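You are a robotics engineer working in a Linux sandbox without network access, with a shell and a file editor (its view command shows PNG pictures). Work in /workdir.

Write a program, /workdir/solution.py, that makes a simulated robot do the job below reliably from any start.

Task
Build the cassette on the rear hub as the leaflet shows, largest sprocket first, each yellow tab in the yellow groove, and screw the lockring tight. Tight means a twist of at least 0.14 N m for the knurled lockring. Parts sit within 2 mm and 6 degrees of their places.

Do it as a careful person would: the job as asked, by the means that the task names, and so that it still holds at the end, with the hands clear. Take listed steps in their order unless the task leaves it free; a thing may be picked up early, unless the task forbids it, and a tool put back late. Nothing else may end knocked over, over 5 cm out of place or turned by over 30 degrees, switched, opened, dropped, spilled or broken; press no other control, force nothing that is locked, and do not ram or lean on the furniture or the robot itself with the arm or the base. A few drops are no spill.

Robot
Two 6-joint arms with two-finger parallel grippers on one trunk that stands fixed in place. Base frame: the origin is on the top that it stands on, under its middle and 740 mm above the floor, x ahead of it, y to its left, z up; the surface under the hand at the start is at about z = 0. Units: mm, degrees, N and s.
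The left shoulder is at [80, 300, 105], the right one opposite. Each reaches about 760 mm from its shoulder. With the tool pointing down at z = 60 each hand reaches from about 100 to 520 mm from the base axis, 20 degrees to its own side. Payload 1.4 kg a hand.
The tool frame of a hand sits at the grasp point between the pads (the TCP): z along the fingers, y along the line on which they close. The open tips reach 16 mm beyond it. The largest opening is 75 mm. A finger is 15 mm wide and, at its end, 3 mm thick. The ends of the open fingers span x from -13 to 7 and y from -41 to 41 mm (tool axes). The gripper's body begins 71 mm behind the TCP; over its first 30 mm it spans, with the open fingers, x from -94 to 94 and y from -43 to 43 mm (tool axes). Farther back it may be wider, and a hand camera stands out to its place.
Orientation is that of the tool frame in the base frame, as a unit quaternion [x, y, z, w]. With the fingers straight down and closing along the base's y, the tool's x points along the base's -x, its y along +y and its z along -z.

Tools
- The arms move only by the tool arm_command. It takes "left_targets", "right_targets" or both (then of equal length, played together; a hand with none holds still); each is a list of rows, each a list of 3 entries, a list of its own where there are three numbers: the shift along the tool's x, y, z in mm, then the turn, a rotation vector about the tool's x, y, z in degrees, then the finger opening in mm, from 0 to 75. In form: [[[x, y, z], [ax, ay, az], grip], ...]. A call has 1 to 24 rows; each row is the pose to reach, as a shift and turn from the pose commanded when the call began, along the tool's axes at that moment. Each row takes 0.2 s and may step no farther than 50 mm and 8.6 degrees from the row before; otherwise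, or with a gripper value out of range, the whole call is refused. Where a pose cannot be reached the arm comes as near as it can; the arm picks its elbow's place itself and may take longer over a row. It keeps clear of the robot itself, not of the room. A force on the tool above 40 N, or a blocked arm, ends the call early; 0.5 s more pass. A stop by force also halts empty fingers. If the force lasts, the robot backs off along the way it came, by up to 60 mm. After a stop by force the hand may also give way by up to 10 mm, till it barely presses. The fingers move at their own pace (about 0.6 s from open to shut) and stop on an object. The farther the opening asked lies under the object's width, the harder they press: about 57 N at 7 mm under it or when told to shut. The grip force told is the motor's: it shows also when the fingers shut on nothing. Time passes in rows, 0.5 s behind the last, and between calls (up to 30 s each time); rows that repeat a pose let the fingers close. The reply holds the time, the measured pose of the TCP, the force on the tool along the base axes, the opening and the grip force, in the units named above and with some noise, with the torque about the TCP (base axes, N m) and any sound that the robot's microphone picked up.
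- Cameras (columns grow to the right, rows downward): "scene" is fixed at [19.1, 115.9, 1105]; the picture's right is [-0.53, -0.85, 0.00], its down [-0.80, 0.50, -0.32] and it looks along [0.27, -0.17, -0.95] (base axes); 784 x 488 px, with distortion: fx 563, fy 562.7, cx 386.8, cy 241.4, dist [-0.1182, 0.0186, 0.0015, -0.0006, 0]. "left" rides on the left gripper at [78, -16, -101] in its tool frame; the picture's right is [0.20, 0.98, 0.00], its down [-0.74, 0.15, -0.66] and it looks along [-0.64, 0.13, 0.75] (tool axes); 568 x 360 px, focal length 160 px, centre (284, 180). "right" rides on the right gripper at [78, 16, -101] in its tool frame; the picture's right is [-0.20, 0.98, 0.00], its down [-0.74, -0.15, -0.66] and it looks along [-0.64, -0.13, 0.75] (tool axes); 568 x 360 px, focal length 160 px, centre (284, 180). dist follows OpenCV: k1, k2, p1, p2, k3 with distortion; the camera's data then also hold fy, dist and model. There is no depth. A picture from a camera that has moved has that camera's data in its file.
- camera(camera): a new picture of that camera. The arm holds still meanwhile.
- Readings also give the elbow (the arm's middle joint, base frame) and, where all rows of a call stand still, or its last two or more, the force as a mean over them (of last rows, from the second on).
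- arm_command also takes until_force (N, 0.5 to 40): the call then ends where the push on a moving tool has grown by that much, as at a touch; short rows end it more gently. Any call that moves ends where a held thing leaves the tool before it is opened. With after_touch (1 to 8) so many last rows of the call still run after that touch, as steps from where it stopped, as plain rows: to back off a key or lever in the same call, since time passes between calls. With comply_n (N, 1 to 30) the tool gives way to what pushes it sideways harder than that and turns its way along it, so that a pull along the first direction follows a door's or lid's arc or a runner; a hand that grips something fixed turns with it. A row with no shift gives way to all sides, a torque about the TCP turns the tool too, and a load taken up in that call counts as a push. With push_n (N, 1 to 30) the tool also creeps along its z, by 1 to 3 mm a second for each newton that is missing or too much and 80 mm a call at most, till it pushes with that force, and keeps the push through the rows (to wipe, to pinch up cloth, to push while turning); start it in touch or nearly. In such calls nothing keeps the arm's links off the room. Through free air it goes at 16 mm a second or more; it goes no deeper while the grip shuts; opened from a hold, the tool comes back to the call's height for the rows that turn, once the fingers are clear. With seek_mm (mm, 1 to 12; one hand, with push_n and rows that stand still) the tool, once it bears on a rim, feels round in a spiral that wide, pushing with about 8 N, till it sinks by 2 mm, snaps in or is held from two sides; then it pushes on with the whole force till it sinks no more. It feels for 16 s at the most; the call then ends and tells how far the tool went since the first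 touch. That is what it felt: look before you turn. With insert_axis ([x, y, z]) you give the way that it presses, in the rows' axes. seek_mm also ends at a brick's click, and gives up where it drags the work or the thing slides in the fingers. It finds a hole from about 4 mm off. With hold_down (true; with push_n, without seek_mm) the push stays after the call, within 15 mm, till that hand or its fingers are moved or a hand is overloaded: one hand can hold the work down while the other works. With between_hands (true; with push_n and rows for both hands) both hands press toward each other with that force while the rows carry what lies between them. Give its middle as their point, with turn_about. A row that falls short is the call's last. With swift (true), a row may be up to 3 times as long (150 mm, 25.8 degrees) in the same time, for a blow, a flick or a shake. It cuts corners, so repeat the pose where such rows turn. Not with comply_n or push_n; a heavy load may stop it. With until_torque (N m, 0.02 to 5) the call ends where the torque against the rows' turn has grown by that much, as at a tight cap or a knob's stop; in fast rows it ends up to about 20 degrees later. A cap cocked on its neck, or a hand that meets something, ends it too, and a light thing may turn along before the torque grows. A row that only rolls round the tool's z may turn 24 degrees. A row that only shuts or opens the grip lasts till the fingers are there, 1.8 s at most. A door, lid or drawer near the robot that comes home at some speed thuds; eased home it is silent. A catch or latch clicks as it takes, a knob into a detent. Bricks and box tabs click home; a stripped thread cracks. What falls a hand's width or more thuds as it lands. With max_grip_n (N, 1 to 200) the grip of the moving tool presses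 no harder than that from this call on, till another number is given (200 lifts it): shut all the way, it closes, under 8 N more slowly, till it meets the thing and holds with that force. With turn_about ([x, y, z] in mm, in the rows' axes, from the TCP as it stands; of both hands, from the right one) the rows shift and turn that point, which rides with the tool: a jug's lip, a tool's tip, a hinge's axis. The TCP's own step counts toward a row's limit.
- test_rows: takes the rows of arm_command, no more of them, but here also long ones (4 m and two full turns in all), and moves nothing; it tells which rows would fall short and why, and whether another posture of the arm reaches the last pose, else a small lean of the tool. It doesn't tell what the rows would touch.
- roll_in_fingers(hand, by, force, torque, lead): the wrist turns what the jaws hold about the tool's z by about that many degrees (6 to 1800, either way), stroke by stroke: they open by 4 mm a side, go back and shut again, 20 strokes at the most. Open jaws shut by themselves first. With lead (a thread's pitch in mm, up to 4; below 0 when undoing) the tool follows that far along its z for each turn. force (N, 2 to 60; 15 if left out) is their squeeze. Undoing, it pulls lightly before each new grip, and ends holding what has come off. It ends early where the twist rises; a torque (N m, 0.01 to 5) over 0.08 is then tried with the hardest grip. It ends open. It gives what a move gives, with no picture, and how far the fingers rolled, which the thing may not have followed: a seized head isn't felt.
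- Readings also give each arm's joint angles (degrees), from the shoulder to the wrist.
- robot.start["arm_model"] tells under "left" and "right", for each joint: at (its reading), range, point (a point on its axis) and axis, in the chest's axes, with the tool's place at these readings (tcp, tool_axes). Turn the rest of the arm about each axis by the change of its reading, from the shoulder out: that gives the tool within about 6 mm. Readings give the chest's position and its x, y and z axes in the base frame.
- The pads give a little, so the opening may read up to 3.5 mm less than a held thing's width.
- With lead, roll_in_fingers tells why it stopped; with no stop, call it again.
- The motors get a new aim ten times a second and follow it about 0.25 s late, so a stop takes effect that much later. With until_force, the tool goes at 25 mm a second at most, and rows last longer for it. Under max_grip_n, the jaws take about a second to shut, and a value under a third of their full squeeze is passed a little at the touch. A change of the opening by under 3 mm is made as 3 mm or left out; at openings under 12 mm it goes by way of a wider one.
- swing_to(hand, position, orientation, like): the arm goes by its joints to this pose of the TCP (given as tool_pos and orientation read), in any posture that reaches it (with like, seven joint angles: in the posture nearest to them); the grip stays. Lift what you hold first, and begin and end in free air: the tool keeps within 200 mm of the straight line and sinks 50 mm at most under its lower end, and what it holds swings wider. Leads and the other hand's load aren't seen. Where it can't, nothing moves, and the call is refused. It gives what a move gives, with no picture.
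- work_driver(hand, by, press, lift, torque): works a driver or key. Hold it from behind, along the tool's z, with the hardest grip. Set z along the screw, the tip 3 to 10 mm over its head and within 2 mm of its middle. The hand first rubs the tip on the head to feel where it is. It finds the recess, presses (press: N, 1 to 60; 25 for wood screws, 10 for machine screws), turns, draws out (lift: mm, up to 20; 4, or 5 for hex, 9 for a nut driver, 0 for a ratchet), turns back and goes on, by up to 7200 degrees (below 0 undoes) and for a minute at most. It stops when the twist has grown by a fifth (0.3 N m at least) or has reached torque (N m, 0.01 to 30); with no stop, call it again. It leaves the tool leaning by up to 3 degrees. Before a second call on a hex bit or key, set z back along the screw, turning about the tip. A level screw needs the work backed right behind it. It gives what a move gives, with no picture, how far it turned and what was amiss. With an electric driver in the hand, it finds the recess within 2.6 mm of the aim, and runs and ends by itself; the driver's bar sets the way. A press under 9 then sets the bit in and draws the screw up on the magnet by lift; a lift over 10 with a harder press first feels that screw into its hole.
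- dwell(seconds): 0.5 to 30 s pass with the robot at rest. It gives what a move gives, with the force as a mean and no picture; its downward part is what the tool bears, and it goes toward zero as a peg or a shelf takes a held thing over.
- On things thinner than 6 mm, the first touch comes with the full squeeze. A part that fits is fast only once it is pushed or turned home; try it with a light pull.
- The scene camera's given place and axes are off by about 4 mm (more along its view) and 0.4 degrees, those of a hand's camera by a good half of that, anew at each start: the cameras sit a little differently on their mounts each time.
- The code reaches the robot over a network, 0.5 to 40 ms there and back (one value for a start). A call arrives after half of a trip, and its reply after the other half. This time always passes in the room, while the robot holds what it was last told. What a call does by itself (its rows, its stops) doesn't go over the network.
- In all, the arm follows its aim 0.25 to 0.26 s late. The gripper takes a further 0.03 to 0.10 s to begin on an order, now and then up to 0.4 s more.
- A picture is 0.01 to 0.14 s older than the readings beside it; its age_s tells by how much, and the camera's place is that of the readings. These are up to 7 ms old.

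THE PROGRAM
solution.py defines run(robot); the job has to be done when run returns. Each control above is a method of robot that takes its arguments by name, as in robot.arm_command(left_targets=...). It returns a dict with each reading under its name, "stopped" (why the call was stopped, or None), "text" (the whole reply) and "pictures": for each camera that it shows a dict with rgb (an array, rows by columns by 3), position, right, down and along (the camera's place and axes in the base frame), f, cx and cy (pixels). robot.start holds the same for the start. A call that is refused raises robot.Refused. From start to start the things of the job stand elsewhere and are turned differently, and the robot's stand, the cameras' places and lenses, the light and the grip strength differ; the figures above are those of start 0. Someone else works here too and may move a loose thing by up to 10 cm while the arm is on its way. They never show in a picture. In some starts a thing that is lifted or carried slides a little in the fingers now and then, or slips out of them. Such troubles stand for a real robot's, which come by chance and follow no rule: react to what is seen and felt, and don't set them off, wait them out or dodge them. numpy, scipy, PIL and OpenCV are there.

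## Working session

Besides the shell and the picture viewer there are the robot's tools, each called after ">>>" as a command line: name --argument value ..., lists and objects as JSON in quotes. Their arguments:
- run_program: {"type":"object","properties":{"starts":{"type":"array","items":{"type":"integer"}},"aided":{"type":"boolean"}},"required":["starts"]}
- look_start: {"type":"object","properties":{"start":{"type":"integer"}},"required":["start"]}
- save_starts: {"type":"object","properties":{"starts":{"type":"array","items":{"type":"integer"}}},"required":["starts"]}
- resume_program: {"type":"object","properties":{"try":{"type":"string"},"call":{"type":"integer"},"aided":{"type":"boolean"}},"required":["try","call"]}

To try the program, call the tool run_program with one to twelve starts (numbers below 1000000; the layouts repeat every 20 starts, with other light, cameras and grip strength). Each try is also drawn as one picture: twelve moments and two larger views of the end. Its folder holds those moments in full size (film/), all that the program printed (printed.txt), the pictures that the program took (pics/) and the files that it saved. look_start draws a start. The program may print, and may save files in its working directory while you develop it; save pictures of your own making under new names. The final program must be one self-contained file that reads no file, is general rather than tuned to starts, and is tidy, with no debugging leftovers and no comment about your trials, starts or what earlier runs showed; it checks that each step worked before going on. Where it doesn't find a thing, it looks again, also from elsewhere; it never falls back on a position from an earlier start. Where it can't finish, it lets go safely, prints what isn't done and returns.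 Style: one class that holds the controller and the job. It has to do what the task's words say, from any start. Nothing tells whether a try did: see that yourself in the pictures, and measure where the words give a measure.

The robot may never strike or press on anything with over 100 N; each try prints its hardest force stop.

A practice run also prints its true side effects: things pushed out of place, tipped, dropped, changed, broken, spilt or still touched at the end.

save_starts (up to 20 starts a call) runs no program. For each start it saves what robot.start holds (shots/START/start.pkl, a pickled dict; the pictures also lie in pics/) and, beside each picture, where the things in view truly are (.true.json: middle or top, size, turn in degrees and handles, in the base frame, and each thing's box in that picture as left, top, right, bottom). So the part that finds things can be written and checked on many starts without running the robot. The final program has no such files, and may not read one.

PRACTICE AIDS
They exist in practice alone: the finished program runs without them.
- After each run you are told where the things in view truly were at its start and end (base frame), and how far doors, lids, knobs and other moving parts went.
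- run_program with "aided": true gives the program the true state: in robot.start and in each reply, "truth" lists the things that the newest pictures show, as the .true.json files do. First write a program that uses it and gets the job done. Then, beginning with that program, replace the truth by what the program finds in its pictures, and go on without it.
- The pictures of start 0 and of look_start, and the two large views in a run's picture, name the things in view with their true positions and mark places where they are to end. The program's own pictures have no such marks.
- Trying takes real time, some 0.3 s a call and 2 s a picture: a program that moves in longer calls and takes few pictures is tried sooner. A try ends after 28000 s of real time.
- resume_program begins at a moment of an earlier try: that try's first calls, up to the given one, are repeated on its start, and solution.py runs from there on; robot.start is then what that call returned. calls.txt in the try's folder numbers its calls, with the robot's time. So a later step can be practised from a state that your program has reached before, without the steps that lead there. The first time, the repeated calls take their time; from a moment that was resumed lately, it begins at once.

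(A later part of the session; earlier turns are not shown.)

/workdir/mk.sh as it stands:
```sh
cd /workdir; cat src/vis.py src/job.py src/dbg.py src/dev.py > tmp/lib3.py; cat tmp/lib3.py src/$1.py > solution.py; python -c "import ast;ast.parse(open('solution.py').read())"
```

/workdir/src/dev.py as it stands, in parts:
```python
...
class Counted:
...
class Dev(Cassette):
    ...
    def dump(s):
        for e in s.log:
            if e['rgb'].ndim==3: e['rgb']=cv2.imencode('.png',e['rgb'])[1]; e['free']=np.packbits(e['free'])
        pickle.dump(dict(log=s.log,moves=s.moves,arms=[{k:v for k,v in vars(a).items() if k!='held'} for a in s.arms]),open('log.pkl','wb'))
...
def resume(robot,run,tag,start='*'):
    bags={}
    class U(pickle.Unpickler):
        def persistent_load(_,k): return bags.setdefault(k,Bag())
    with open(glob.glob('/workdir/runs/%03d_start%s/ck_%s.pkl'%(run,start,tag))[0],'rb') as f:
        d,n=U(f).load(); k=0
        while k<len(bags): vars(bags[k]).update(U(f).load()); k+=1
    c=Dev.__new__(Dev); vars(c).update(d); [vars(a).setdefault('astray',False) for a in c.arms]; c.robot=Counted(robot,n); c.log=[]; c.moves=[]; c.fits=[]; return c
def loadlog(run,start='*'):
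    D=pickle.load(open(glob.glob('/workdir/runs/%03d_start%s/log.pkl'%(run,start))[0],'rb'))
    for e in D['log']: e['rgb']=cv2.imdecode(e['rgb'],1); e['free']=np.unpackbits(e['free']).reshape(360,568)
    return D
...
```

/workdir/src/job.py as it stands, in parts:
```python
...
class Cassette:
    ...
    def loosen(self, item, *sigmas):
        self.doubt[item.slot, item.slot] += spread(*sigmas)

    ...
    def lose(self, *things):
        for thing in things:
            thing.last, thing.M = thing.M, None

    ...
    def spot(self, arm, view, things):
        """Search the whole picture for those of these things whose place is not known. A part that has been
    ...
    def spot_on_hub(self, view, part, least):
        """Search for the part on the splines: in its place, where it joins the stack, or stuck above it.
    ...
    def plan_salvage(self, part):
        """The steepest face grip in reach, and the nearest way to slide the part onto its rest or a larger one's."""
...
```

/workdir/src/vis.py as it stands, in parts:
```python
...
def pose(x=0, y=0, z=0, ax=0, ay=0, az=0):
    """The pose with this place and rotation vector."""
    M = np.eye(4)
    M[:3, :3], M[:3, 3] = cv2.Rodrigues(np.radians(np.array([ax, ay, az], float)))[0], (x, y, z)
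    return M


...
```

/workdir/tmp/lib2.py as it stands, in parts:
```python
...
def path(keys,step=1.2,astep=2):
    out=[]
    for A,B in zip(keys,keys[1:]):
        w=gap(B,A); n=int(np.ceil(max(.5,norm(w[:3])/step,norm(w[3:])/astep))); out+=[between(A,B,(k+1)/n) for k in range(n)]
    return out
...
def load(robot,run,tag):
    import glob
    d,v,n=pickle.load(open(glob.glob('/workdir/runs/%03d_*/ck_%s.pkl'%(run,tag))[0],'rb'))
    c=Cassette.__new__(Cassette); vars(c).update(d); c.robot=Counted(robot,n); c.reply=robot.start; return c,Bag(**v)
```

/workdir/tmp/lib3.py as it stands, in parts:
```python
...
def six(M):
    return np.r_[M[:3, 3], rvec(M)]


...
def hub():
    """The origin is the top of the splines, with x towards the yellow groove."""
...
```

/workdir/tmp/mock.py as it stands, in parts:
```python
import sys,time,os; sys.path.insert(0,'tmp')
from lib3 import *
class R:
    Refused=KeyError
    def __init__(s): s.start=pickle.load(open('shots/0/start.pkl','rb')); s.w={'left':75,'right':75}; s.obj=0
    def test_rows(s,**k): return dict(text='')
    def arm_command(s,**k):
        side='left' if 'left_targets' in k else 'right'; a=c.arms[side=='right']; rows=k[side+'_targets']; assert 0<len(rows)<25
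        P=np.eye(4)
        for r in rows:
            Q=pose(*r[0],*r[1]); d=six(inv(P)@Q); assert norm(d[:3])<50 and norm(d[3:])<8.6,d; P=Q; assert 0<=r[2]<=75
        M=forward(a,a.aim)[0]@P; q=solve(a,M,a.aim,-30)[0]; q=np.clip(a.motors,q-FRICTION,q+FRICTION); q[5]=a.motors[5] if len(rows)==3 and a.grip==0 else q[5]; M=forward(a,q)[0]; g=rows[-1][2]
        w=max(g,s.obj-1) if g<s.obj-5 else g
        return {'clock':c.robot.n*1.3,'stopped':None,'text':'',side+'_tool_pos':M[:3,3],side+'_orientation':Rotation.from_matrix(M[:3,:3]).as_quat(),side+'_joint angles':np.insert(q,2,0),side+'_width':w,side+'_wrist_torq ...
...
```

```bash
        self.command(arm, [arm.aim] * (6 if opening < arm.width else 4), max_grip_n=force)

    def post(self, arm, x, y, z, lean=0):
        """The tool's pose with the fingertips at this place and the camera towards the arm's base."""
        return pose(x, y, az=bearing(arm.points[0, :2] - (x, y))) @ hand(lean, z=z)

    def park(self, arm):
        goal = self.post(arm, arm.points[0, 0] + 170, arm.points[0, 1] * 1.35, CRUISE)
        if norm(gap(goal, self.tool(arm))[:3]) > 40:
            self.travel(arm, goal)

    def arms_by_hub(self):
        """The arm that is nearer to the hub, and the other one."""
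        return sorted(self.arms, key=lambda arm: norm(arm.points[0] - self.hub.M[:3, 3]))

    def clearance(self, tool):
        """How far the hand keeps from the hub and its sprockets."""
        points = apply(tool, np.vstack([BODY, finger_corners(60, 1), finger_corners(60, -1)]))
        if self.hub.M is None:
            return points[:, 2].min() - 130
        x, y, z = apply(inv(self.hub.M), points).T
        return np.maximum(np.hypot(x, y) - 60, z - 9).min()

    # Seeing. One Kalman filter holds the joints' unknown offsets and the poses of all things.

    def loosen(self, item, *sigmas):
        self.doubt[item.slot, item.slot] += spread(*sigmas)

    def put(self, thing, M, *sigmas, like=None):
        """Believe that the thing is at M, either on its own or fixed to another thing."""
        thing.M = M
        self.doubt[thing.slot] = self.doubt[like.slot] if like else 0
        self.doubt[:, thing.slot] = self.doubt[:, like.slot] if like else 0
        self.loosen(thing, *sigmas)

    def put_on_seat(self, part):
        self.put(part, self.hub.M @ pose(z=part.seat), .2, .2, .2, .1, .1, 1, like=self.hub)

    def lose(self, *things):
        for thing in things:
            thing.last, thing.M = thing.M, None

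    def on_hub(self, part):
        return part.M is not None and part is not self.hub and part.M[2, 3] > 90

    def in_sight(self, view, thing):
        """The thing's edges that neither the hub nor what is on it hides."""
        rows, eye = thing.edges, view.pose[:3, 3]
        if thing is self.hub:
            front = bearing(apply(inv(thing.M), eye))
            flanges = [arc(29.5, front + np.r_[45:131:12, -45:-131:-12], z=z, wall=2.2) for z in (-41.4, -94.1)]
            rows = np.vstack([rows, *flanges, arc(8.5, front + np.arange(-84, 85, 6), LIGHT, z=CAP)])
        if self.hub.M is None:
            return rows
        points, eye = apply(inv(self.hub.M) @ thing.M, rows[:, :3]), apply(inv(self.hub.M), eye)
        seen, groove = np.ones(len(rows), bool), (rows[:, 12] == YELLOW[2]) & (thing is self.hub)
        discs = [(17, z - 3) for z in range(-120, 4, 4)] + [(29.5, -44), (29.5, -97)]
        discs += [(part.radius, part.M[2, 3] - self.hub.M[2, 3])
                  for part in self.parts if part is not thing and self.on_hub(part)]
        for r, z in discs:
            t = ((z - points[:, 2]) / (eye[2] - points[:, 2]))[:, None]
            inside = norm(points[:, :2] * (1 - t) + t * eye[:2], axis=1) < r + 1
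            seen &= ~inside | (points[:, 2] > z - .5) | (r == 17) & groove
        return rows[seen]

    def worth(self, view, thing):
        """About how much the picture can tell of the thing."""
        P = apply(inv(view.pose) @ thing.M, self.in_sight(view, thing)[:, :3])
        if len(P) < 20 or (view.pose[2, 3] - thing.M[2, 3]) < .3 * norm(P, axis=1).min():
            return 0
        free = (sample(view.free, project(view, P)[None])[0] > .99) & (P[:, 2] > 20)
        if free.sum() <= (25 if thing in self.stack else .3 * len(thing.edges)):
            return 0
        return (free * (100 / norm(P, axis=1)) ** 2).sum() * (.4 if thing.kind == 'spacer' else 1)

    def locate(self, arm, view, thing, start=None):
        """Fit the thing in the picture and correct all beliefs by it; None if it is not where it should be."""
        guess, edges = inv(view.pose) @ thing.M, self.in_sight(view, thing)
        H = np.zeros((6, len(self.doubt)))
        H[:, arm.slot] = -forward(arm, arm.q + arm.offset, inv(self.tool(arm)) @ thing.M)[1]
        H[:, thing.slot] = np.eye(6)
        H = np.kron(np.eye(2), thing.M[:3, :3].T) @ H
        ray = np.r_[inv(guess)[:3, 3], 0, 0, 0]
        S = H @ self.doubt @ H.T + .003 ** 2 * np.outer(ray, ray) + spread(*[.001 * norm(ray)] * 3, .2, .2, .2)
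        fit = search(view, guess, edges, S) if start is None else refine(view, start, edges, guess, S)
        self.note('fit', thing, fit)
        if fit.score < .5 or fit.surprise > 30:
            return None
        gain = self.doubt @ H.T @ inv(S)
        self.doubt -= gain @ (S - fit.cov) @ gain.T
        for _ in range(1 + (norm(fit.step) > 3)):
            change = gain @ six(inv(thing.M) @ view.pose @ fit.M)
            for item in self.arms:
                item.offset = item.offset + change[item.slot]
            for item in self.things:
                item.M = None if item.M is None else nudged(item.M, change[item.slot])
            view.pose = self.tool(arm) @ arm.mount
        return fit

    def locate_all(self, arm, view, things):
        """Fit these things one after another, and tell which are there. If they disagree, the first may be a tooth
        off or have been moved: then begin with another."""
        def beliefs():
            return self.doubt.copy(), [each.offset for each in self.arms], [thing.M for thing in self.things]

        def believe(doubt, offsets, poses):
            self.doubt, (self.arms[0].offset, self.arms[1].offset) = doubt.copy(), offsets
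            view.pose = self.tool(arm) @ arm.mount
            for thing, M in zip(self.things, poses):
                thing.M = M

        before, outcomes = beliefs(), []
        for k in range(min(3, len(things)) or 1):
            believe(*before)
            fits = {thing: fit for thing in things[k:] + things[:k] if (fit := self.locate(arm, view, thing))}
            outcomes.append((sum(fit.score - fit.surprise / 40 for fit in fits.values()), [*fits], beliefs()))
            if sum(fit.surprise < 12 for fit in fits.values()) > .6 * len(things):
                break
        _, found, after = max(outcomes, key=lambda outcome: outcome[0])
        believe(*after)
        return found

    def look(self, arm, target=None):
        """Take a picture and fit what the hand holds, the target and the best landmarks."""
        view = make_view(self.robot.camera(camera=arm.side)['pictures'][arm.side])
        view.pose, palm = self.tool(arm) @ arm.mount, list(product((-35, 25), (-65, 65), (-55, -110)))
        for points in finger_corners(arm.width, 1), finger_corners(arm.width, -1), palm:
            view.free[patch(view, apply(inv(arm.mount), points), 2)] = 0
        self.note('picture', arm, view)
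        if arm.held:
            self.see_held(arm, view)
        covered = self.stack[1:-2] + [part for part in self.stack[-2:-1] if part.kind == 'spacer']
        worth = {each: self.worth(view, each) for each in self.things if each.M is not None and each not in covered}
        marks = sorted((thing for thing in worth if worth[thing] > 6), key=worth.get, reverse=True)[:6]
        view.found = self.locate_all(arm, view, marks + [target] * (target not in marks + [None]))
        self.note('looked', arm, view)
        return view

    def see_held(self, arm, view):
        """Find the held part between the fingers, also if it has slid, and mark the pixels that it hides."""
        part, guess, axes = arm.held, inv(arm.mount) @ arm.hold, np.kron(np.eye(2), arm.hold[:3, :3])
        fit, slid = (search(view, guess, part.edges, axes.T @ cov @ axes)
                     for cov in (spread(.7, .3, .7, 1, 2, 1), spread(4, 1, 4, 3, 8, 5)))
        self.note('held', arm.held, fit, slid)
        fit = slid if slid.score > fit.score + .06 else fit
        arm.hold = arm.mount @ fit.M
        rim, bore = (apply(fit.M, circle(r, 24, z=-part.thick / 2)[:, :3]) for r in (part.radius + 1, 16))
        view.free[patch(view, rim, 2) & (~patch(view, bore, -1) | (part.kind == 'lockring'))] = 0

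    # Searching.

    def spot(self, arm, view, things):
        """Search the whole picture for those of these things whose place is not known. A part that has been
        seen before may have fallen since, and then lies lower or aslant."""
        found, lost = [], [thing for thing in dict.fromkeys(things) if thing.M is None]
        for thing in {thing.name: thing for thing in lost}.values():
            far = 550 if thing is self.hub else self.hub.M[0, 3] + 150 - thing.radius * (thing.last is None)
            may_have_fallen = thing.last is not None and thing is not self.hub
            for M in candidates(view, thing, 7 if thing.kind == 'spacer' else 3, far):
                fit = identify(view, thing, M, 1 if view.found else 3)
                found.append((fit.score, thing.name, fit, True))
                if may_have_fallen and fit.score < .9 and self.is_vacant(view, thing, M):
                    fit = best_of(identify(view, thing, T, 2.5) for T in fallen(view, thing, M))
                    found.append((fit.score - .08, thing.name, fit, False))
                self.note('candidate', thing, M, found[-1][2], 0)
        for merit, name, fit, on_rest in sorted(found, key=lambda entry: -entry[0]):
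            thing = next((thing for thing in lost if thing.name == name and thing.M is None), None)
            if thing and merit > .56 and self.is_vacant(view, thing, view.pose @ fit.M):
                self.adopt(arm, view, thing, fit, on_rest)

    def adopt(self, arm, view, thing, fit, on_rest):
        """Take a spotted thing into the beliefs, if it bears a closer fit."""
        M, heights = view.pose @ fit.M, [thing.rest] if on_rest else [thing.rest, BOARD + thing.thick, thing.thick]
        z = min(heights, key=lambda z: abs(z - M[2, 3]))
        if thing.last is None or tilt_of(M) < 2.5 and abs(M[2, 3] - z) < 3:
            self.put(thing, pose(*M[:2, 3], z, az=yaw_of(M)), 50, 50, .15, .1, .1, 20)
        else:
            self.put(thing, M, 50, 50, 4, 6, 6, 20)
        if self.locate(arm, view, thing, fit.M):
            view.found.append(thing)
            thing.home = thing.M if thing.home is None else thing.home
            self.note('spotted', thing)
        else:
            thing.M = None

    def is_vacant(self, view, thing, M):
        """Whether no known thing shows at this place. A fallen part may overlap another."""
        eye = view.pose[:3, 3]
        for other in self.things:
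            if other.M is not None:
                share = (other.M[2, 3] - eye[2]) / (M[2, 3] - eye[2]) if other.M[2, 3] < 90 else 1
                room = .8 * max(other.radius, thing.radius) if thing.last is None else 10 if other in view.found else 20
                if norm(other.M[:3, 3] - (eye + (M[:3, 3] - eye) * share)) < room:
                    return False
        return True

    def perches(self, part):
        """Poses in which the part can lie askew on top of the splines."""
        return [self.hub.M @ pose(az=a) @ pose(t / 4, z=max(part.seat, part.thick) - t / 12, ay=t) @ pose(az=-a)
                for t in (4, 14, 24, 34) for a in range(0, 360, 45)]

    def spot_on_hub(self, view, part, least):
        """Search for the part on the splines: in its place, where it joins the stack, or stuck above it.
        A spacer that still shows has no sprocket on it."""
        def fit_at(thing):
            return search(view, inv(view.pose) @ thing.M, self.in_sight(view, thing), spread(.4, .4, 2, 1, 1, 1.5))

        bare = any(top.kind == 'spacer' and fit_at(top).score > .3 for top in self.stack[-1:])
        self.put_on_seat(part)
        fit = fit_at(part)
        self.note('released', part, fit, bare)
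        if fit.score < .65 and not bare:
            guesses = [self.hub.M @ pose(z=z) for z in np.arange(part.seat + 5, part.thick, 5)] + self.perches(part)
            other = best_of(identify(view, part, M, 2.5) for M in guesses)
            self.note('other', other.score, six(inv(self.hub.M) @ view.pose @ other.M))
            fit = other if other.score > max(fit.score, .5) else fit
        off, seen = gap(view.pose @ fit.M, part.M), fit.score > least and not bare
        if seen and norm(off[:2]) < 1.2 and off[2] < 1.8 and norm(off[3:5]) < 4:
            self.stack.append(part)
        elif seen and self.is_stuck(part, view.pose @ fit.M):
            self.put(part, view.pose @ fit.M, 1, 1, 1, 2, 2, 2, like=self.hub)
        else:
            part.M = None

    def is_stuck(self, part, M):
        """Whether a part at M has gone onto the splines."""
        x, y, z = apply(inv(self.hub.M), M[:3, 3])
        return np.hypot(x, y) < 3 and z < part.thick - 2 and tilt_of(M) < 12

    def spot_askew(self, views, part):
        """Search for the part on top of the splines, or hanging from their edge. The views have to agree on it."""
        def fit_at(view, M):
            guess = inv(view.pose) @ M
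            turn = part.kind == 'sprocket' and tab_angle(view, guess) or 0
            fit = search(view, guess @ pose(az=turn), part.edges, spread(2, 2, 2.5, 4, 4, 4))
            eye = inv(fit.M)[:3, 3]
            return Bag(M=view.pose @ fit.M, score=fit.score if abs(eye[2]) > .17 * norm(eye) else 0)

        hanging = [self.hub.M @ pose(az=a) @ pose(15, ay=t) @ pose(16, z=1, az=-a)
                   for t in (32, 44, 56, 68) for a in range(0, 360, 20)]
        votes = []
        for view in views:
            for fit in sorted((fit_at(view, M) for M in self.perches(part) + hanging), key=lambda fit: -fit.score)[:5]:
                fits = sorted((fit_at(other, fit.M) for other in views), key=lambda fit: -fit.score)
                votes.append((np.average([fit.score for fit in fits], weights=(1, 2, 1)), fits[0].M))
        merit, M = max(votes, key=lambda vote: vote[0])
        self.note('askew', part, merit, M)
        if merit > .45:
            self.put(part, M, 1.5, 1.5, 1.5, 3, 3, 3, like=self.hub)

    def peer(self, x, y, height, turn=0, other=False):
        """Look at a place with the hand on that side, or with the other one."""
        arm, idle = self.arms[::1 if (y > 0) != other else -1]
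        goal = pose(x, y, az=turn) @ pose(-x, -y) @ self.post(arm, x, y, height)
        self.park(idle)
        self.jaws(arm, 75)
        self.travel(arm, goal if self.clearance(goal) > 25 else raised(goal, CRUISE))
        return arm, self.look(arm)

    def survey(self, wanted, places, height):
        """Look from one place after another until all these things are found."""
        for x, y in places:
            if any(thing.M is None for thing in wanted):
                self.spot(*self.peer(x, y, height), [self.hub] if self.hub.M is None else wanted + self.parts)

    def scan(self, parts):
        """Look all over the board for these parts."""
        steps = *product((-100, 10), (-260, -130, 130, 260)), *product((50, -50), (-320, -200, 200, 320))
        self.survey(parts, self.hub.M[:2, 3] + steps, 80)

    def find_hub(self):
        """Look for the hub from above, wherever the hands reach, and then for the parts around it."""
        self.survey([self.hub], product((300, 230, 370), (-130, 130, 0, -280, 280)), CRUISE)
        if self.hub.M is None:
            raise Trouble('the hub was not found')
        for part in self.stack:
            self.put_on_seat(part)
        if not self.stack:
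            self.scan(self.parts)

    def find(self, part):
        """Look for the part where it was last seen, and then all over the board."""
        if part.last is not None:
            axle, last, views = self.hub.M[:2, 3], part.last[:2, 3], []
            for turn, other in (-60, False), (60, False), (0, True):
                if part.M is None and norm(last - axle) < 60:
                    views.append(self.peer(*axle, CRUISE + 15, turn, other)[1])
                    self.spot_on_hub(views[-1], part, .5)
            if part.M is None and views:
                self.spot_askew(views, part)
            self.survey([part], last + ((-40, 0), (-20, 70), (-20, -70), (-110, 0)), 80)
        self.scan([part])
        if part.M is None:
            raise Trouble('it was not found')

    # Picking up.

    def grips(self, part):
        """The ways to take the part, with their costs. A part that is too wide for the jaws is taken between a tooth
        of its bore and its rim, with the fingertips hardly showing below it. A grip is "direct" if it can thread the
        part onto the hub, tipped by "tilt" towards the side "turn" from the groove."""
        wide, keyed = part.radius > 36, part.kind == 'sprocket'
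        width, tilt = (part.radius - 16, 20) if wide else (2 * part.radius, 14 if part.thick < 4 else 10 * keyed)
        turns = range(-140, 181, 40) if wide else range(-170, 181, 10) if keyed else range(-90, 91, 10)
        part_yaw, hub_yaw = yaw_of(part.M), yaw_of(self.hub.M)

        def grip(yaw, side, lean, depth):
            h, slope = depth - part.thick / 2, np.tan(np.radians(lean))
            x = (min(h / slope, 11.5) - h * slope) / 2
            return pose(az=yaw) @ hand(lean, x, side * (part.radius + 16) / 2, -depth)

        for arm, turn, side, lean in product(self.arms, turns, (1, -1) if wide else (0,), (10, *range(14, 43, 2))):
            to_part, to_hub = (bearing(arm.points[0] - thing.M[:3, 3]) for thing in (part, self.hub))
            to_hub = wrap(to_hub - hub_yaw)
            if keyed:
                yaw = at_hub = turn + 90 * side
                dip = min((-100, -62, -20, 20, 62, 100), key=lambda a: abs(a - turn))
            else:
                yaw, at_hub, dip = turn - part_yaw + (hub_yaw if part.kind == 'spacer' else to_part), to_hub, to_hub
            full = part.thick + (1.3 + lean / 50 if wide else 2.5 if part.thick < 4 else .3 if keyed else -.5)
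            tips = apply(part.M @ grip(yaw, side, lean, full) @ TIP, [(0, -width / 2, 0), (0, width / 2, 0)])
            along = abs(wrap(yaw + part_yaw - hub_yaw, 180))
            floor = part.rest - part.thick if part.kind == 'spacer' and along > 45 else BOARD
            depth = full - np.clip(floor - tips[:, 2].min(), 0, full - part.thick + .3)
            askew = abs(wrap(yaw + part_yaw - to_part)) + abs(wrap(at_hub - to_hub))
            cost = abs(lean - 14) + .05 * askew + .02 * norm(arm.points[0] - part.M[:3, 3])
            cost += 3 * part.tried.count((arm, turn, side))
            cost += 10 * (full - depth) + keyed * min(((turn - dip) / 15) ** 2 + (dip / 45) ** 2, 6)
            cost += (keyed and not wide) * max(0, along - 20) / 4  # the fingers may shut on the rails of its rest
            direct = depth > 2 + .9 * wide and abs(turn) <= (60 if keyed and not wide else 100)
            yield Bag(arm=arm, part=part, wide=wide, width=width, tilt=tilt, turn=dip, below=depth - part.thick,
                      grip=grip(yaw, side, lean, depth), frame=pose(az=yaw - at_hub + dip),
                      direct=direct, cost=cost, way=(arm, turn, side))

    def plan(self, part):
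        """The cheapest grip that has room and can put the part on the hub, or else back on its rest."""
        plans = sorted(self.grips(part), key=lambda plan: plan.cost)
        for direct, plan in product((True, False), plans):
            arm, tool = plan.arm, part.M @ plan.grip
            if plan.direct >= direct and self.has_room(plan) and self.reaches(arm, tool, elbow=8):
                goals = [self.top(plan) @ pose(z=z, ay=tilt) @ inv(plan.frame) @ plan.grip
                         for z, tilt in ((0, 8 * plan.wide), (12, plan.tilt))]
                serves = self.reaches(arm, *goals) if direct else self.resting(arm, part, plan.grip) is not None
                if serves and self.allowed(arm, tool):
                    plan.direct = direct
                    part.tried.append(plan.way)
                    return plan
        self.lose(part)
        raise Trouble('no grip reaches it')

    def resting(self, arm, part, grip):
        """The part's pose on its rest, turned no more than this arm and grip need; None if out of reach."""
        for turn in sorted(range(-160, 181, 20), key=abs):
            place = part.home @ pose(az=turn)
            if self.reaches(arm, place @ grip) and self.clearance(place @ grip) > 5:
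                return place
        return None

    def reaches(self, arm, *goals, elbow=0, offset=0):
        return all(solve(arm, goal, arm.rest, MARGIN + np.eye(6)[2] * elbow, offset)[1] < .5 for goal in goals)

    def allowed(self, arm, goal):
        """Whether the robot lets the hand come this near to its own body."""
        inwards = (arm.points[0] - goal[:3, 3]) * [1, 1, 0]
        nearer = pose(*8 * inwards / norm(inwards) - [0, 0, 5]) @ goal
        way = raised(self.tool(arm), CRUISE), raised(goal, CRUISE), nearer
        aims = [solve(arm, M, arm.rest, offset=arm.offset)[0] for M in way]
        return 'row 3' not in self.robot.test_rows(**targets(arm, aims, 60))['text']

    def has_room(self, plan):
        """Whether the hand and its open fingers fit there."""
        arm, tool, high = plan.arm, plan.part.M @ plan.grip, self.on_hub(plan.part)
        if self.clearance(tool) < 5 and not high or norm((tool @ arm.mount)[:2, 3] - arm.points[0, :2]) < 105:
            return False
        solids = [(other.M, other.radius + 2, 1) for other in self.parts
                  if other is not plan.part and other.M is not None and (high or other not in self.stack)]
        points = [(x, side * (plan.width / 2 + SLACK + y), z) for side in (-1, 1)
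                  for z, back, thick in ((15, -5.6, 2.5), (5, -12, 3.6))
                  for x in np.linspace(back, 7, 5) for y in (0, thick)]
        for M, radius, top in solids + [(self.hub.M, 9, 8.5), (self.hub.M, 17.6, 0)]:
            x, y, z = apply(inv(M) @ tool, points).T
            if ((np.hypot(x, y) < radius) & (z < top)).any():
                return False
        return True

    def below(self, plan, hold):
        """How far the fingertips stand out under the part; of a wide part, the one in its bore."""
        tips = apply(inv(hold), [finger_corners(plan.width, side)[0] for side in (-1, 1)])
        return -plan.part.thick - (tips[norm(tips[:, :2], axis=1).argmin(), 2] if plan.wide else tips[:, 2].mean())

    def watch(self, arm, part):
        """Look at a part that should be in plain sight, and tell its pose in the tool."""
        if not any(part in self.look(arm, part).found for _ in range(2)):
            self.lose(part)
            raise Trouble('it was not where it had been seen')
        return inv(self.tool(arm)) @ part.M

    def pick(self, plan):
        """Go down on the part by sight, grip it till the opening and a picture show a good hold, and lift it."""
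        arm, part, within = plan.arm, plan.part, .5 if plan.wide else 1
        self.park(self.arms[arm is self.arms[0]])
        arm.grip = opening = min(75, plan.width + 2 * SLACK)
        self.approach(arm, part.M @ pose(z=30 if self.on_hub(part) else 50) @ plan.grip)
        for _ in range(3):
            for height, step in (10, 20), (0, 4):
                self.watch(arm, part)
                self.go(arm, part.M @ pose(z=height) @ plan.grip, step=step)
            self.watch(arm, part)
            self.settle(arm, part.M, inv(plan.grip), (1.6, 1.6, .1 + .4 * within, 1, 1, 2.5))
            part.home = part.M if part.last is None else part.home
            self.jaws(arm, plan.width - 10)
            self.loosen(part, 1.5, 1.5, .25, .7, .7, 2)
            aslant = tilt_of(part.M) > 2
            if aslant:
                self.loosen(part, 0, 0, 1, 2, 2, 0)
            hold = self.watch(arm, part)
            below = self.below(plan, hold)
            self.note('gripped', part, plan, below)
            exact = abs(below - plan.below) < within
            enough = exact or aslant and below > .6 - part.thick and self.resting(arm, part, plan.grip) is not None
            if enough and abs(arm.width - plan.width + 1) < 3.5:
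                arm.held, arm.hold, arm.held_width = part, hold, arm.width
                part.M, plan.direct = None, plan.direct and exact
                self.go(arm, pose(z=15) @ self.tool(arm), step=5)
                return
            self.jaws(arm, opening)
            self.loosen(part, 1, 1, .25, .3, .3, 1)
        raise Trouble('the grip was not good')

    def lay(self, arm):
        """Put the held part back on its rest."""
        part = arm.held
        place = self.resting(arm, part, inv(arm.hold))
        place = part.home if place is None else place
        self.travel(arm, pose(z=30) @ place @ inv(arm.hold))
        self.look(arm)
        self.go(arm, pose(z=.5) @ place @ inv(arm.hold), step=4)
        self.jaws(arm, arm.width + 13)
        part.last = place

    def withdraw(self, arm):
        """Put back what the hand holds, open it and lift it."""
        if arm.held:
            self.lay(arm)
        elif arm.grip < arm.width - 2:
            self.jaws(arm, arm.width + 9)
        tool = self.tool(arm)
        goal = raised(tool, CRUISE if self.clearance(tool) < 10 else 60)
        if goal[2, 3] > tool[2, 3] + 10:
            self.go(arm, goal, step=10)

    # Taking a wide part off the top of the hub, where its bore has no room for a finger.

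    def face_grip(self, part, a, flip, slope=0):
        """The tool, in the part's frame, holding the rim by its faces; a slope tips the part up about its far edge."""
        hinge = pose(az=a) @ pose(-part.radius, ay=-slope)
        return hinge @ pose(2 * part.radius + 3, z=-part.thick / 2, ay=-90) @ pose(az=90 * flip)

    def plan_salvage(self, part):
        """The steepest face grip in reach, and the nearest way to slide the part onto its rest or a larger one's."""
        def serves(arm, tool, lift):
            goals = tool @ pose(z=-30), tool, pose(z=lift) @ tool
            return self.reaches(arm, *goals, offset=arm.offset) and self.allowed(arm, goals[0])

        def take_cost(take):
            tool = part.M @ take[2]
            return tool[2, 2] - norm((tool - self.hub.M)[:2, 3]) / 100 + .3 * part.tried.count(take[:2])

        def put_cost(plan):
            return 4 * plan.slope + norm(gap(plan.put, part.M @ plan.grip)[3:]) + 30 * (plan.home is not part.home)

        homes, seen = [other.home for other in [part, *self.stack[::-1]] if other.kind == 'sprocket'][:2], []
        takes = [(arm, flip, self.face_grip(part, a, flip))
                 for arm, flip, a in product(self.arms, (1, -1), range(0, 360, 15))]
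        for arm, flip, grip in sorted(takes, key=take_cost):
            if (arm, flip) not in seen and (part.M @ grip)[2, 2] < .1 and serves(arm, part.M @ grip, 90):
                seen.append((arm, flip))
                ways = [Bag(arm=arm, grip=grip, home=home, slope=slope, put=home @ self.face_grip(part, a, flip, slope))
                        for home, slope, a in product(homes, (25, 35, 45), range(0, 360, 20))]
                for plan in sorted(ways, key=put_cost):
                    if self.clearance(plan.put) > 10 and serves(arm, plan.put, 170):
                        part.tried.append((arm, flip))
                        return plan
        self.lose(part)
        raise Trouble('no grip reaches it')

    def salvage(self, part):
        """Pinch the part's rim, lift it off the axle, lay it on a rest and look for it there."""
        plan = self.plan_salvage(part)
        self.note('salvage', part, plan)
        arm = plan.arm
        for each in self.arms:
            self.park(each)
        arm.grip, start = 16, self.tool(arm)
        for share in (.6, 1):
            self.approach(arm, between(start, pose(z=55) @ part.M @ plan.grip @ pose(z=-30), share))
            self.look(arm, self.hub)
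        self.go(arm, part.M @ plan.grip @ pose(z=-22), step=10)
        self.look(arm, self.hub)
        self.settle(arm, part.M @ plan.grip @ pose(z=-20), np.eye(4), (2, 1.2, 2, 3, 3, 3))
        self.go(arm, part.M @ plan.grip, step=5)
        self.look(arm, self.hub)
        self.jaws(arm, 0)
        self.lose(part)
        rim, clear = apply(inv(plan.grip), circle(part.radius, 24)[:, :3]), self.hub.M[2, 3] + 25
        lifted, above = (pose(z=clear - apply(M, rim)[:, 2].min()) @ M for M in (self.tool(arm), plan.put))
        if self.go(arm, lifted, step=8):
            self.look(arm, self.hub)
            if self.go(arm, above, pose(z=40) @ plan.put, step=20):
                self.look(arm)
                self.go(arm, plan.put, step=6)
                part.last = part.home = plan.home
        self.jaws(arm, 2 * (2 * part.radius - 12) * np.tan(np.radians(plan.slope)) - 16)
        back = self.tool(arm) @ pose(z=-30)
        self.go(arm, back, raised(back, CRUISE + 30), step=15)
        self.look(arm)
        self.park(arm)
        self.survey([part], plan.home[:2, 3] + ((-40, 0), (-70, 0)), 80)
        if part.M is None:
            part.last = self.hub.M

    # Threading a part onto the splines.

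    def top(self, plan):
        """The frame on top of the splines whose x points to the side that the part is tipped to."""
        return self.hub.M @ pose(az=plan.turn)

    def underside(self, plan):
        """The middle of the held part's underside, in the tool."""
        return plan.arm.hold @ plan.frame @ pose(z=-plan.part.thick)

    def over(self, plan, out, across, z, tilt, yaw=0, roll=0):
        """The tool's pose that puts the held part there."""
        return self.top(plan) @ pose(out, across, z, roll, tilt) @ pose(az=yaw) @ inv(self.underside(plan))

    def where(self, plan):
        """The held part's out, across, z, roll, tilt and yaw."""
        return six(inv(self.top(plan)) @ self.tool(plan.arm) @ self.underside(plan))

    def press(self, plan, keys):
        """Lead the held part through these keys. Each holds a place as "over" takes it, and then the forces with
        which the part bears inwards and down."""
        arm, q, path = plan.arm, plan.arm.q, []
        for *place, inwards, down in keys:
            q = solve(arm, self.over(plan, *place), q, offset=arm.offset)[0]
            lever = np.degrees(forward(arm, q + arm.offset, self.underside(plan))[1][:3]) / 1000
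            path.append(q - self.top(plan)[:3, :3] @ [inwards, 0, down] @ lever / STIFFNESS)
        self.play(arm, path, free=False)

    def land(self, plan, out, across):
        """Lower the tipped part here by the shoulder alone, till the low side of its bore is beside the splines."""
        arm, low = plan.arm, plan.tilt / 8 * plan.wide
        q = solve(arm, self.over(plan, out, across, plan.tilt / 5, plan.tilt), arm.q, offset=arm.offset)[0] + arm.offset
        lift = np.eye(6)[1] / forward(arm, q, self.underside(plan))[1][2, 1]
        start = forward(arm, q + 4 * lift, self.underside(plan))[0]
        self.go(arm, start @ inv(self.underside(plan)), step=4)
        self.look(arm, self.hub)
        self.settle(arm, start, self.underside(plan), (1, .8, 2, 2, 2, 1))
        for extra in (0, 1.5, 3):
            z = self.where(plan)[2]
            if z > low + 1.8:
                self.play(arm, [arm.q - lift * (z - low + extra) * n / 4 for n in range(1, 5)], free=False)

    def mesh(self, plan, side, z):
        """Sweep the hooked sprocket sideways till its teeth mesh, level it as far as the fingers allow, and rock it
        if it is not centred then. Tells the height and the tilt that it is left at."""
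        arm, tilt, k = plan.arm, plan.tilt, plan.tilt / 20
        sweep = zip(np.linspace(2, -2.5, 8), (1.5, 1.5, -1.5, -1.5) * 2)
        self.press(plan, [(1.5 * k, across * side, .85 * z, tilt, yaw, 3, 1.7) for across, yaw in sweep])
        sweep = (-1.3, 1.5), (0, 1.5), (1.5, -1.5), (.7, -1), (0, 0)
        self.press(plan, [(k, across * side, .6 * z, tilt, yaw, 3, 1.7) for across, yaw in sweep])
        below = self.below(plan, arm.hold)
        z, end = (below - .7, np.clip(4.4 + 1.8 * below, 5.5, 7.5)) if plan.wide else (0, tilt / 2)
        self.press(plan, np.linspace((k, 0, k, tilt, 0, 2.5, 1.7), (0, 0, z, end, 0, 2.5, 1.7), 6))
        for roll in (4, -6, 0):
            self.look(arm, self.hub)
            self.note('level', self.where(plan)[:5])
            out, across, _, askew, *_ = self.where(plan)
            doubtful = plan.wide and roll > 0 and out > -2.5 and (out < -.6 or abs(across) > .7 or abs(askew) > 1.5)
            if out < .4 and not doubtful or not roll:
                break
            rolls = roll * side * np.array([.5, 1, 1, .5, 0, -.5, -1, -1, -.5, 0, .15, 0])
            self.press(plan, [(0, 0, z + abs(r) / 4, end, 0, r, 2.5, 1.7) for r in rolls])
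        return z, end

    def hook(self, plan, side):
        """Pull the tipped part's bore against the splines and level it over them. Tells whether it stays centred."""
        tilt, k = plan.tilt, plan.tilt / 20
        out, across = (3.5, 2.5 * side) if plan.wide else (4.5, 0)
        self.land(plan, out, across)
        z = 3.5 * k if plan.wide else .3 if plan.part.kind == 'sprocket' else -1
        landed = *self.where(plan)[:2], z, tilt, 0, 0, 1
        self.press(plan, np.linspace(landed, (2 * k, across, z, tilt, 0, 3, 1.7), 4))
        if plan.part.kind == 'sprocket':
            k, (z, tilt) = 0, self.mesh(plan, side, z)
        if not plan.wide:
            keys = np.linspace((k, 0, z, tilt, 0, 2.5, 1.7), (0, 0, -2.5, 0, 0, 1.5, 1.7), 6)
            self.press(plan, [*keys, (0, 0, -3.5, 0, 0, 0, 1.7), (0, 0, -4, 0, 0, 0, 1.7)])
            self.look(plan.arm, self.hub)
        out, across, z, roll, tilt, _ = self.where(plan)
        self.note('hooked', self.where(plan), 'p%.1f' % self.below(plan, plan.arm.hold))
        if plan.wide:
            return -1 < out < .4 and abs(across) < 1.3 and z < 2.2 and abs(roll) < 3.5 and tilt < 9
        return z < -1.3 and np.hypot(out, across) < 2

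    def unhook(self, plan):
        out, across, z, _, tilt, _ = self.where(plan)
        keys = (out, across, z, tilt), (out, across, 5, tilt), (2, across, 8, plan.tilt)
        self.follow(plan.arm, chain([self.over(plan, *key) for key in keys], 3, 2), free=False)

    def bring(self, plan):
        """Carry the held part over the hub and look at both."""
        arm = plan.arm
        self.approach(arm, self.over(plan, 0, 0, 32, 0))
        self.go(arm, self.over(plan, 0, 0, 28, plan.tilt))
        if not any({self.hub, *self.stack} & {*self.look(arm, self.hub).found} for _ in range(2)):
            self.lose(self.hub, *self.stack)
            raise Trouble('the hub was not where it had been seen')
        if plan.wide and not .6 < self.below(plan, arm.hold) < 3.2:
            raise Trouble('it has slid in the fingers')
        self.go(arm, self.over(plan, plan.tilt / 20, 0, 14, plan.tilt), step=10)

    def mount(self, plan):
        """Thread the held sprocket or spacer onto the splines, and lead it down as far as the fingers can follow."""
        arm, part = plan.arm, plan.part
        self.bring(plan)
        for side in (1, -1, 1, -1):
            if self.hook(plan, side):
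                break
            self.unhook(plan)
        else:
            raise Trouble('it did not go onto the splines')
        floor = part.seat - part.thick + self.below(plan, arm.hold)
        _, across, z, *_ = self.where(plan)
        if not plan.wide and floor < z - 3:
            self.go(arm, self.over(plan, 0, across, floor + 1, 0), step=4, free=False)
        self.release(arm, 22)

    def release(self, arm, height):
        """Let the held part go on the hub, and see where it has got to."""
        part = arm.held
        self.jaws(arm, arm.width + 9)
        self.go(arm, raised(self.tool(arm), self.hub.M[2, 3] + height), step=8)
        part.last = self.hub.M
        self.spot_on_hub(self.look(arm, self.hub), part, .4)

    def tamp(self, part):
        """Push a part that is stuck on the splines down to its place with both fingertips."""
        arm, idle = self.arms_by_hub()

        def goal(z, lean):
            return self.post(arm, *self.hub.M[:3, 3] + [0, 0, z], lean)

        lean = next((lean for lean in range(14, 40, 2) if self.reaches(arm, goal(15, lean))), 40)
        self.lose(part)
        self.park(idle)
        arm.grip = 38
        self.approach(arm, goal(15, lean))
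        self.look(arm, self.hub)
        self.settle(arm, goal(5, lean), np.eye(4), (1, 1, 2, 2, 2, 4))
        self.go(arm, goal(part.seat - 3, lean), step=4, until_force=15)
        self.go(arm, goal(22, lean), step=8)
        self.spot_on_hub(self.look(arm, self.hub), part, .4)

    # Screwing the lockring.

    def set_on(self, plan):
        """Set the lockring flat on its thread."""
        arm = plan.arm
        self.bring(plan)
        self.look(arm, self.hub)
        self.settle(arm, self.top(plan) @ pose(z=12), self.underside(plan), (.5, .5, 2, 1, 1, 5))
        self.press(plan, np.linspace((0, 0, 11, 0, 0, 0, 0), (0, 0, 7, 0, 0, 0, 1), 5))
        self.release(arm, 0)

    def stroke(self, arm, ring):
        """The tool's poses, from the lockring's top, along the widest clockwise stroke that the arm can make."""
        middle, heights = bearing(apply(inv(self.hub.M), arm.points[0])), (ring.seat, THREAD_END)
        for swing, lean in product((42, 36, 30, 24, 18), range(14, 37, 2)):
            poses = [pose(az=middle + a) @ hand(lean, 3, 0, -5.5) for a in np.arange(swing, -swing - 1, -6)]
            if self.reaches(arm, *(self.hub.M @ pose(z=z) @ M for M in (poses[0], poses[-1]) for z in heights)):
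                return poses
        raise Trouble('the arm cannot turn it')

    def screw(self, ring):
        """Turn the lockring stroke by stroke, watching it sink, till it bears on the cassette, and tighten it."""
        arm, idle = self.arms_by_hub()
        poses, opening = self.stroke(arm, ring), 2 * ring.radius + 12
        swing, whole = 6 * (len(poses) - 1), True
        self.note('strokes', swing, round(180 - tilt_of(poses[0])))
        self.park(idle)
        arm.grip = opening
        self.approach(arm, self.hub.M @ pose(z=ring.seat + 15) @ poses[0])
        for turned in range(0, 12 * 360, swing):
            seen = any(ring in self.look(arm, ring).found for _ in range(2))
            if not seen or turned > 900 and ring.seat > THREAD_START - .8:
                self.lose(self.stack.pop())
                raise Trouble('it is not on its thread')
            ring.seat = max(THREAD_END, ring.M[2, 3] - self.hub.M[2, 3])
            path = [self.hub.M @ pose(z=ring.seat) @ M for M in poses]
            if (abs(gap(path[0], self.tool(arm))[:3]) > (2.5, 2.5, 1)).any():
                self.settle(arm, path[0], np.eye(4), (2, 2, .8, 2, 2, 4))
            twist = self.twist(arm) if ring.seat < THREAD_END + (1 if whole else 2) else 0
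            self.note('stroke', ring, turned, twist)
            if twist > TIGHT:
                self.jaws(arm, opening)
                return
            self.jaws(arm, 0, 20)
            whole = self.follow(arm, path[1:], until_torque=.15)
            self.jaws(arm, opening)
            self.follow(arm, path[-2::-1] if whole else chain([self.tool(arm), path[0]], 5, 6))
            ring.M = pose(z=-swing / 400 * whole) @ ring.M
            self.loosen(ring, 0, 0, .2, 0, 0, 0)
        raise Trouble('it did not get tight')

    def twist(self, arm):
        """Grip the lockring hard and wind up the wrist; tells the twist that the lockring withstands."""
        self.jaws(arm, 0)
        clockwise = -np.sign(forward(arm, arm.q)[1][5, 5])
        for _ in range(6):
            aim = np.r_[arm.aim[:5], arm.motors[5] + 3.4 * clockwise]
            self.command(arm, [(arm.aim + aim) / 2, aim, aim])
            twist = (arm.aim[5] - arm.motors[5]) * clockwise * STIFFNESS[5]
            if not .6 * TIGHT < twist < TIGHT:
                break
        self.command(arm, [arm.motors])
        return twist

    # The order of the work.

    def advance(self, part):
        """Do the next thing that brings the part nearer to its place; tells whether it is finished."""
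        for arm in self.arms:
            self.withdraw(arm)
        if self.hub.M is None:
            self.find_hub()
        if part.M is None:
            self.find(part)
        if part not in self.stack:
            if self.on_hub(part) and self.is_stuck(part, part.M):
                self.tamp(part)
            elif self.on_hub(part) and part.radius > 36:
                self.salvage(part)
            else:
                plan = self.plan(part)
                self.note('plan', part, plan)
                self.pick(plan)
                if plan.direct:
                    (self.set_on if part.kind == 'lockring' else self.mount)(plan)
        if part.kind == 'lockring' and part in self.stack:
            self.screw(part)
        return part in self.stack

    def stand_back(self, arm):
        self.withdraw(arm)
        self.park(arm)
        return True

    def attempt(self, step, item):
        """Do a step with a part or an arm; tells whether that worked."""
        try:
            return step(item)
        except (Trouble, self.robot.Refused, ValueError) as trouble:
            print(f'{self.clock:.0f} s: trouble with the {item.name}: {trouble}.')
            return False

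    def install(self, part):
        """Keep on with the part till it is finished, or till there is no more hope; tells which."""
        floor = self.stack[-1].seat if self.stack else SHOULDER
        part.seat = THREAD_START if part.kind == 'lockring' else floor + part.thick
        deadline = self.clock + PATIENCE
        return any(self.clock < deadline and self.attempt(self.advance, part) for _ in range(14))

    def build(self):
        """Install the parts in their order, taking the spacers from left to right, and take the hands away."""
        for part in self.parts[len(self.stack):]:
            if part.kind == 'spacer':
                spacers = [other for other in self.parts if other.kind == 'spacer' and other not in self.stack]
                part = max(spacers, key=lambda other: -np.inf if other.M is None else other.M[1, 3])
            if not self.install(part):
                print(f'Not done: the {part.name} and all that comes after it. The lockring is not tight.')
                break
            print(f'{self.clock:.0f} s: the {part.name} is in its place.')
        else:
            print('The cassette is built and the lockring is tight.')
        for arm in self.arms:
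            any(self.attempt(self.stand_back, arm) for _ in range(3))

    def note(self, *what):
        pass
EOF
python - <<'EOF'
s=open('src/vis.py').read()
s=s.replace('''def tab_angle(view, M):''','''def best_of(fits):
    return max(fits, key=lambda fit: fit.score)


def tab_angle(view, M):''')
s=s.replace("    return max(fits, key=lambda fit: fit.score)\n\n\ndef identify(view","    return best_of(fits)\n\n\ndef identify(view")
open('src/vis.py','w').write(s)
d=open('src/dev.py').read()
d=d.replace("p.arm.side[0],p.lean,p.way[1]","p.arm.side[0],round(180-tilt_of(p.grip)),p.way[1]")
open('src/dev.py','w').write(d)
EOF
awk 'length>120{print FILENAME": "FNR": "length}' src/vis.py src/job.py
cat > final.sh <<'EOF'
cd /workdir; python - <<'PY'
import re
s=open('src/vis.py').read()+open('src/job.py').read()
s=s[:s.index('\n    def note(self')]
s=re.sub(r'(?m)^ *self\.note\(.*\n','',s)
s=s.replace('self.parts[len(self.stack):]','self.parts')
s+='\n\ndef run(robot):\n    Cassette(robot).build()\n'
assert 'note' not in s
compile(s,'solution.py','exec'); open('solution.py','w').write(s)
PY
EOF
cat > tmp/astdiff.py <<'EOF'
import ast,sys,difflib
def funcs(*files):
    t=ast.parse(''.join(open(f).read() for f in files)); out={}
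    for n in ast.walk(t):
        if isinstance(n,(ast.FunctionDef,ast.ClassDef)) and isinstance(n.body[0],ast.Expr) and isinstance(n.body[0].value,ast.Constant): n.body=n.body[1:] or [ast.Pass()]
    for n in t.body:
        for m in (n.body if isinstance(n,ast.ClassDef) else [n]):
            if isinstance(m,ast.FunctionDef): out[m.name]=ast.unparse(m)
            elif isinstance(m,ast.Assign): out[ast.unparse(m.targets[0])]=ast.unparse(m)
    return out
A=funcs(*sys.argv[1:3]);B=funcs(*sys.argv[3:5])
print('changed',[k for k in A if k in B and A[k]!=B[k]]);print('gone',[k for k in A if k not in B]);print('new',[k for k in B if k not in A])
EOF
python tmp/astdiff.py old/vis_056b.py old/job_056b.py src/vis.py src/job.py
```

```text
changed ['sprocket', 'finger_corners', 'contrast_of', 'refine', 'search', 'candidates', 'fallen', 'identify', 'make_arm', 'read', 'command', 'play', 'settle', 'in_sight', 'worth', 'locate', 'look', 'see_held', 'spot', 'is_vacant', 'spot_on_hub', 'find_hub', 'find', 'grips', 'plan', 'resting', 'allowed', 'has_room', 'pick', 'face_grip', 'plan_salvage', 'salvage', 'press', 'land', 'hook', 'mount', 'tamp', 'set_on', 'screw', 'attempt', 'build']
gone ['guide', 'strokes', 'fit']
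new ['best_of', 'identify_hub', 'targets', 'arms_by_hub', 'put_on_seat', 'adopt', 'mesh', 'unhook', 'stroke', 'install']
```

```bash
cd /workdir && cat old/vis_056b.py old/job_056b.py src/dbg.py src/dev.py > tmp/libold.py && sh mk.sh y2 && 
for L in libold lib3; do sed -e "s/from lib3 import/from $L import/" -e "s/assert 0<len(rows)<25/assert 0<len(rows)<25; REC.append((side,np.array([r[0]+r[1]+[r[2]] for r in rows]),str({a:b for a,b in k.items() if 'targets' not in a})))/" -e "s/^class R:/REC=[]\nclass R:/" tmp/mock.py > tmp/mock_$L.py; echo "pickle.dump(REC,open('tmp/rec_$L.pkl','wb'))" >> tmp/mock_$L.py; done
(python tmp/mock_libold.py > tmp/o1.txt 2>&1 & python tmp/mock_lib3.py > tmp/o2.txt 2>&1; wait); tail -n 3 tmp/o1.txt tmp/o2.txt | cut -c1-300
python - <<'EOF'
import pickle,numpy as np
A,B=(pickle.load(open(f'/workdir/tmp/rec_{k}.pkl','rb')) for k in('libold','lib3'))
print(len(A),len(B),max(abs(a[1]-b[1]).max() if a[1].shape==b[1].shape and a[0]==b[0] and a[2]==b[2] else 999 for a,b in zip(A,B)))
EOF
cat tmp/st.py; cat src/dbg.py | cut -c1-200
```

```text
==> tmp/o1.txt <==
#502 lo r14,-10; g -1.0 p-0.4;
 strokes 84 14; stroke 2268 z9.1 T0.61 [];The cassette is built and the lockring is tight.
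DONE 686

==> tmp/o2.txt <==
 strokes 84 14; stroke 2268 z9.1 T0.61 [];889 s: the lockring is in its place.
The cassette is built and the lockring is tight.
DONE 686
499 499 0.0
import sys,time; sys.path.insert(0,'tmp')
from lib3 import *
def ck(run,start,n):
    class R: Refused=Exception; start=None
    c=resume(R(),run,str(n),start); c.allowed=lambda *p:True; c.log=[dict(tag='')]; return c
import pickle, json, glob, time
np.set_printoptions(suppress=True,linewidth=200,precision=2)
def draw(v,M,mod,sc=4,pad=40,gamma=1,im=None):
    im=cv2.resize((255*(v.image/255)**gamma).astype(np.uint8),None,fx=sc,fy=sc,interpolation=cv2.INTER_CUBIC)
    u0=outline(v,M,mod)[1]; fr=sample(v.free,u0[None])[0]>.99; uv=(u0+.5)*sc-.5
    for u,f in zip(uv.clip(-9999,9999),fr): cv2.circle(im,tuple(int(round(k)) for k in u),1,(255,0,255) if f else (0,120,255),-1)
    a=np.maximum(uv.min(0).astype(int)-pad,0); b=np.maximum(uv.max(0).astype(int)+pad,a+10)
    return im[a[1]:b[1],a[0]:b[0]]
def mont(ims,cols,out='tmp/a.png'):
    H=max(i.shape[0] for i in ims);W=max(i.shape[1] for i in ims)
    ims=[cv2.copyMakeBorder(i,0,H-i.shape[0],0,W-i.shape[1],0) for i in ims]
    while len(ims)%cols: ims.append(ims[0]*0)
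    cv2.imwrite(out,np.vstack([np.hstack(ims[i:i+cols]) for i in range(0,len(ims),cols)])[:,:,::-1])
def picfile(p):
    d=json.load(open(p[:-4]+'.json')); d['rgb']=cv2.imread(p)[:,:,::-1].copy(); return d
NAME={28:'twenty eight',26:'twenty six',24:'twenty four',22:'twenty two',20:'twenty tooth',18:'eighteen',16:'sixteen',14:'fourteen',12:'twelve'}
def truename(t): return NAME[int(t.name[:2])] if t.kind=='sprocket' else dict(spacer='cassette spacer',lockring='knurled',hub='rear hub')[t.kind]
def logview(e):
    im=sharpened(e['rgb'].astype(np.float32))
    return Bag(image=im,log=np.log(cv2.GaussianBlur(im,(0,0),.6)+12),free=e['free'].astype(np.float32),f=159.7,c=np.array([283.5,179.5]),pose=e['pose'])
def model(n): return sprocket(int(n[:2]),4.3 if n[:2]=='12' else 1.8) if n[0].isdigit() else spacer() if n=='spacer' else lockring() if n=='lockring' else hub()
```

```bash
cd /workdir && cat > tmp/eq.py <<'EOF'
import sys,importlib; sys.path.insert(0,'tmp'); L=sys.argv[1]; exec('from %s import *'%L)
out=[]
class R:
    Refused=KeyError; start=pickle.load(open('shots/0/start.pkl','rb')); pic=None
    def camera(s,camera): return dict(pictures={camera:s.pic})
    def test_rows(s,**k): out.append(np.array([r[0]+r[1] for r in list(k.values())[0]]).ravel()); return dict(text='')
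def snap(c): out.append(np.concatenate([a.offset for a in c.arms]+[np.zeros(6) if t.M is None else six(t.M) for t in c.things]+[np.diag(c.doubt),[len(c.stack)]]))
def look(c,e,target=None):
    a=c.arms[e['side']=='right']; a.q=e['q']; a.width=e['width']; c.loosen(a,*[.5]*6)
    R.pic=dict(rgb=e['rgb'],f=159.7,cx=284,cy=180,position=[0,0,0],right=[1,0,0],down=[0,1,0],along=[0,0,1]); v=c.look(a,target); snap(c); return a,v
D=loadlog(56,120); G=D['log']
c=Dev(Counted(R())); c.note=lambda *a:None
for a,b in zip(c.arms,D['arms']): vars(a).update({k:b[k] for k in('axes','points','rest','flange','mount')})
for e in G[:8]:
    a,v=look(c,e); c.spot(a,v,[c.hub] if c.hub.M is None else c.parts); snap(c)
print(sum(t.M is not None for t in c.things))
for n in (176,350,598):
    c=resume(R(),56,str(n),120); c.note=lambda *a:None; part=None
    for e in [e for e in G if e['n']>n][:12]:
        a=c.arms[e['side']=='right']; a.offset=e['offset0']
        for t,(nm,M) in zip(c.things,e['things']):
            if e['held'] and M is None and t.M is not None: part=t; t.M=None
        a.held,a.hold=(part,e['hold']) if e['held'] else (None,None)
        a,v=look(c,e,c.hub if part else None)
        if e['held']: out.append(six(a.hold))
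        if e['tag'].startswith('rel'):
            part.seat=c.stack[-1].seat+part.thick; c.spot_on_hub(v,part,.4); snap(c); print(part.name,part in c.stack); break
c=resume(R(),56,'202',120); c.note=lambda *a:None
e=[e for e in G if e['n']>202][0]; p=c.parts[4]; c.lose(p); a,v=look(c,e); c.spot(a,v,[p]); snap(c); print(p.M is not None)
p.seat=-25; p.M=c.hub.M@pose(z=1.8); pl=c.plan_salvage(p); out.append(np.r_[six(pl.grip),six(pl.put)])
p.M=None; c.spot_on_hub(v,p,.5); snap(c)
pickle.dump(out,open('tmp/eq_%s.pkl'%L,'wb'))
EOF
(python tmp/eq.py libold > tmp/o1.txt 2>&1 & python tmp/eq.py lib3 > tmp/o2.txt 2>&1; wait); tail -n 12 tmp/o1.txt tmp/o2.txt | cut -c1-300
python - <<'EOF'
import pickle,numpy as np
A,B=(pickle.load(open(f'/workdir/tmp/eq_{k}.pkl','rb')) for k in('libold','lib3'))
print(len(A),len(B),max(abs(a-b).max() for a,b in zip(A,B)))
EOF
```

```text
==> tmp/o1.txt <==
18
spacer True
spacer True
14-tooth sprocket True
True

==> tmp/o2.txt <==
18
spacer True
spacer True
14-tooth sprocket True
True
64 64 0.0
```

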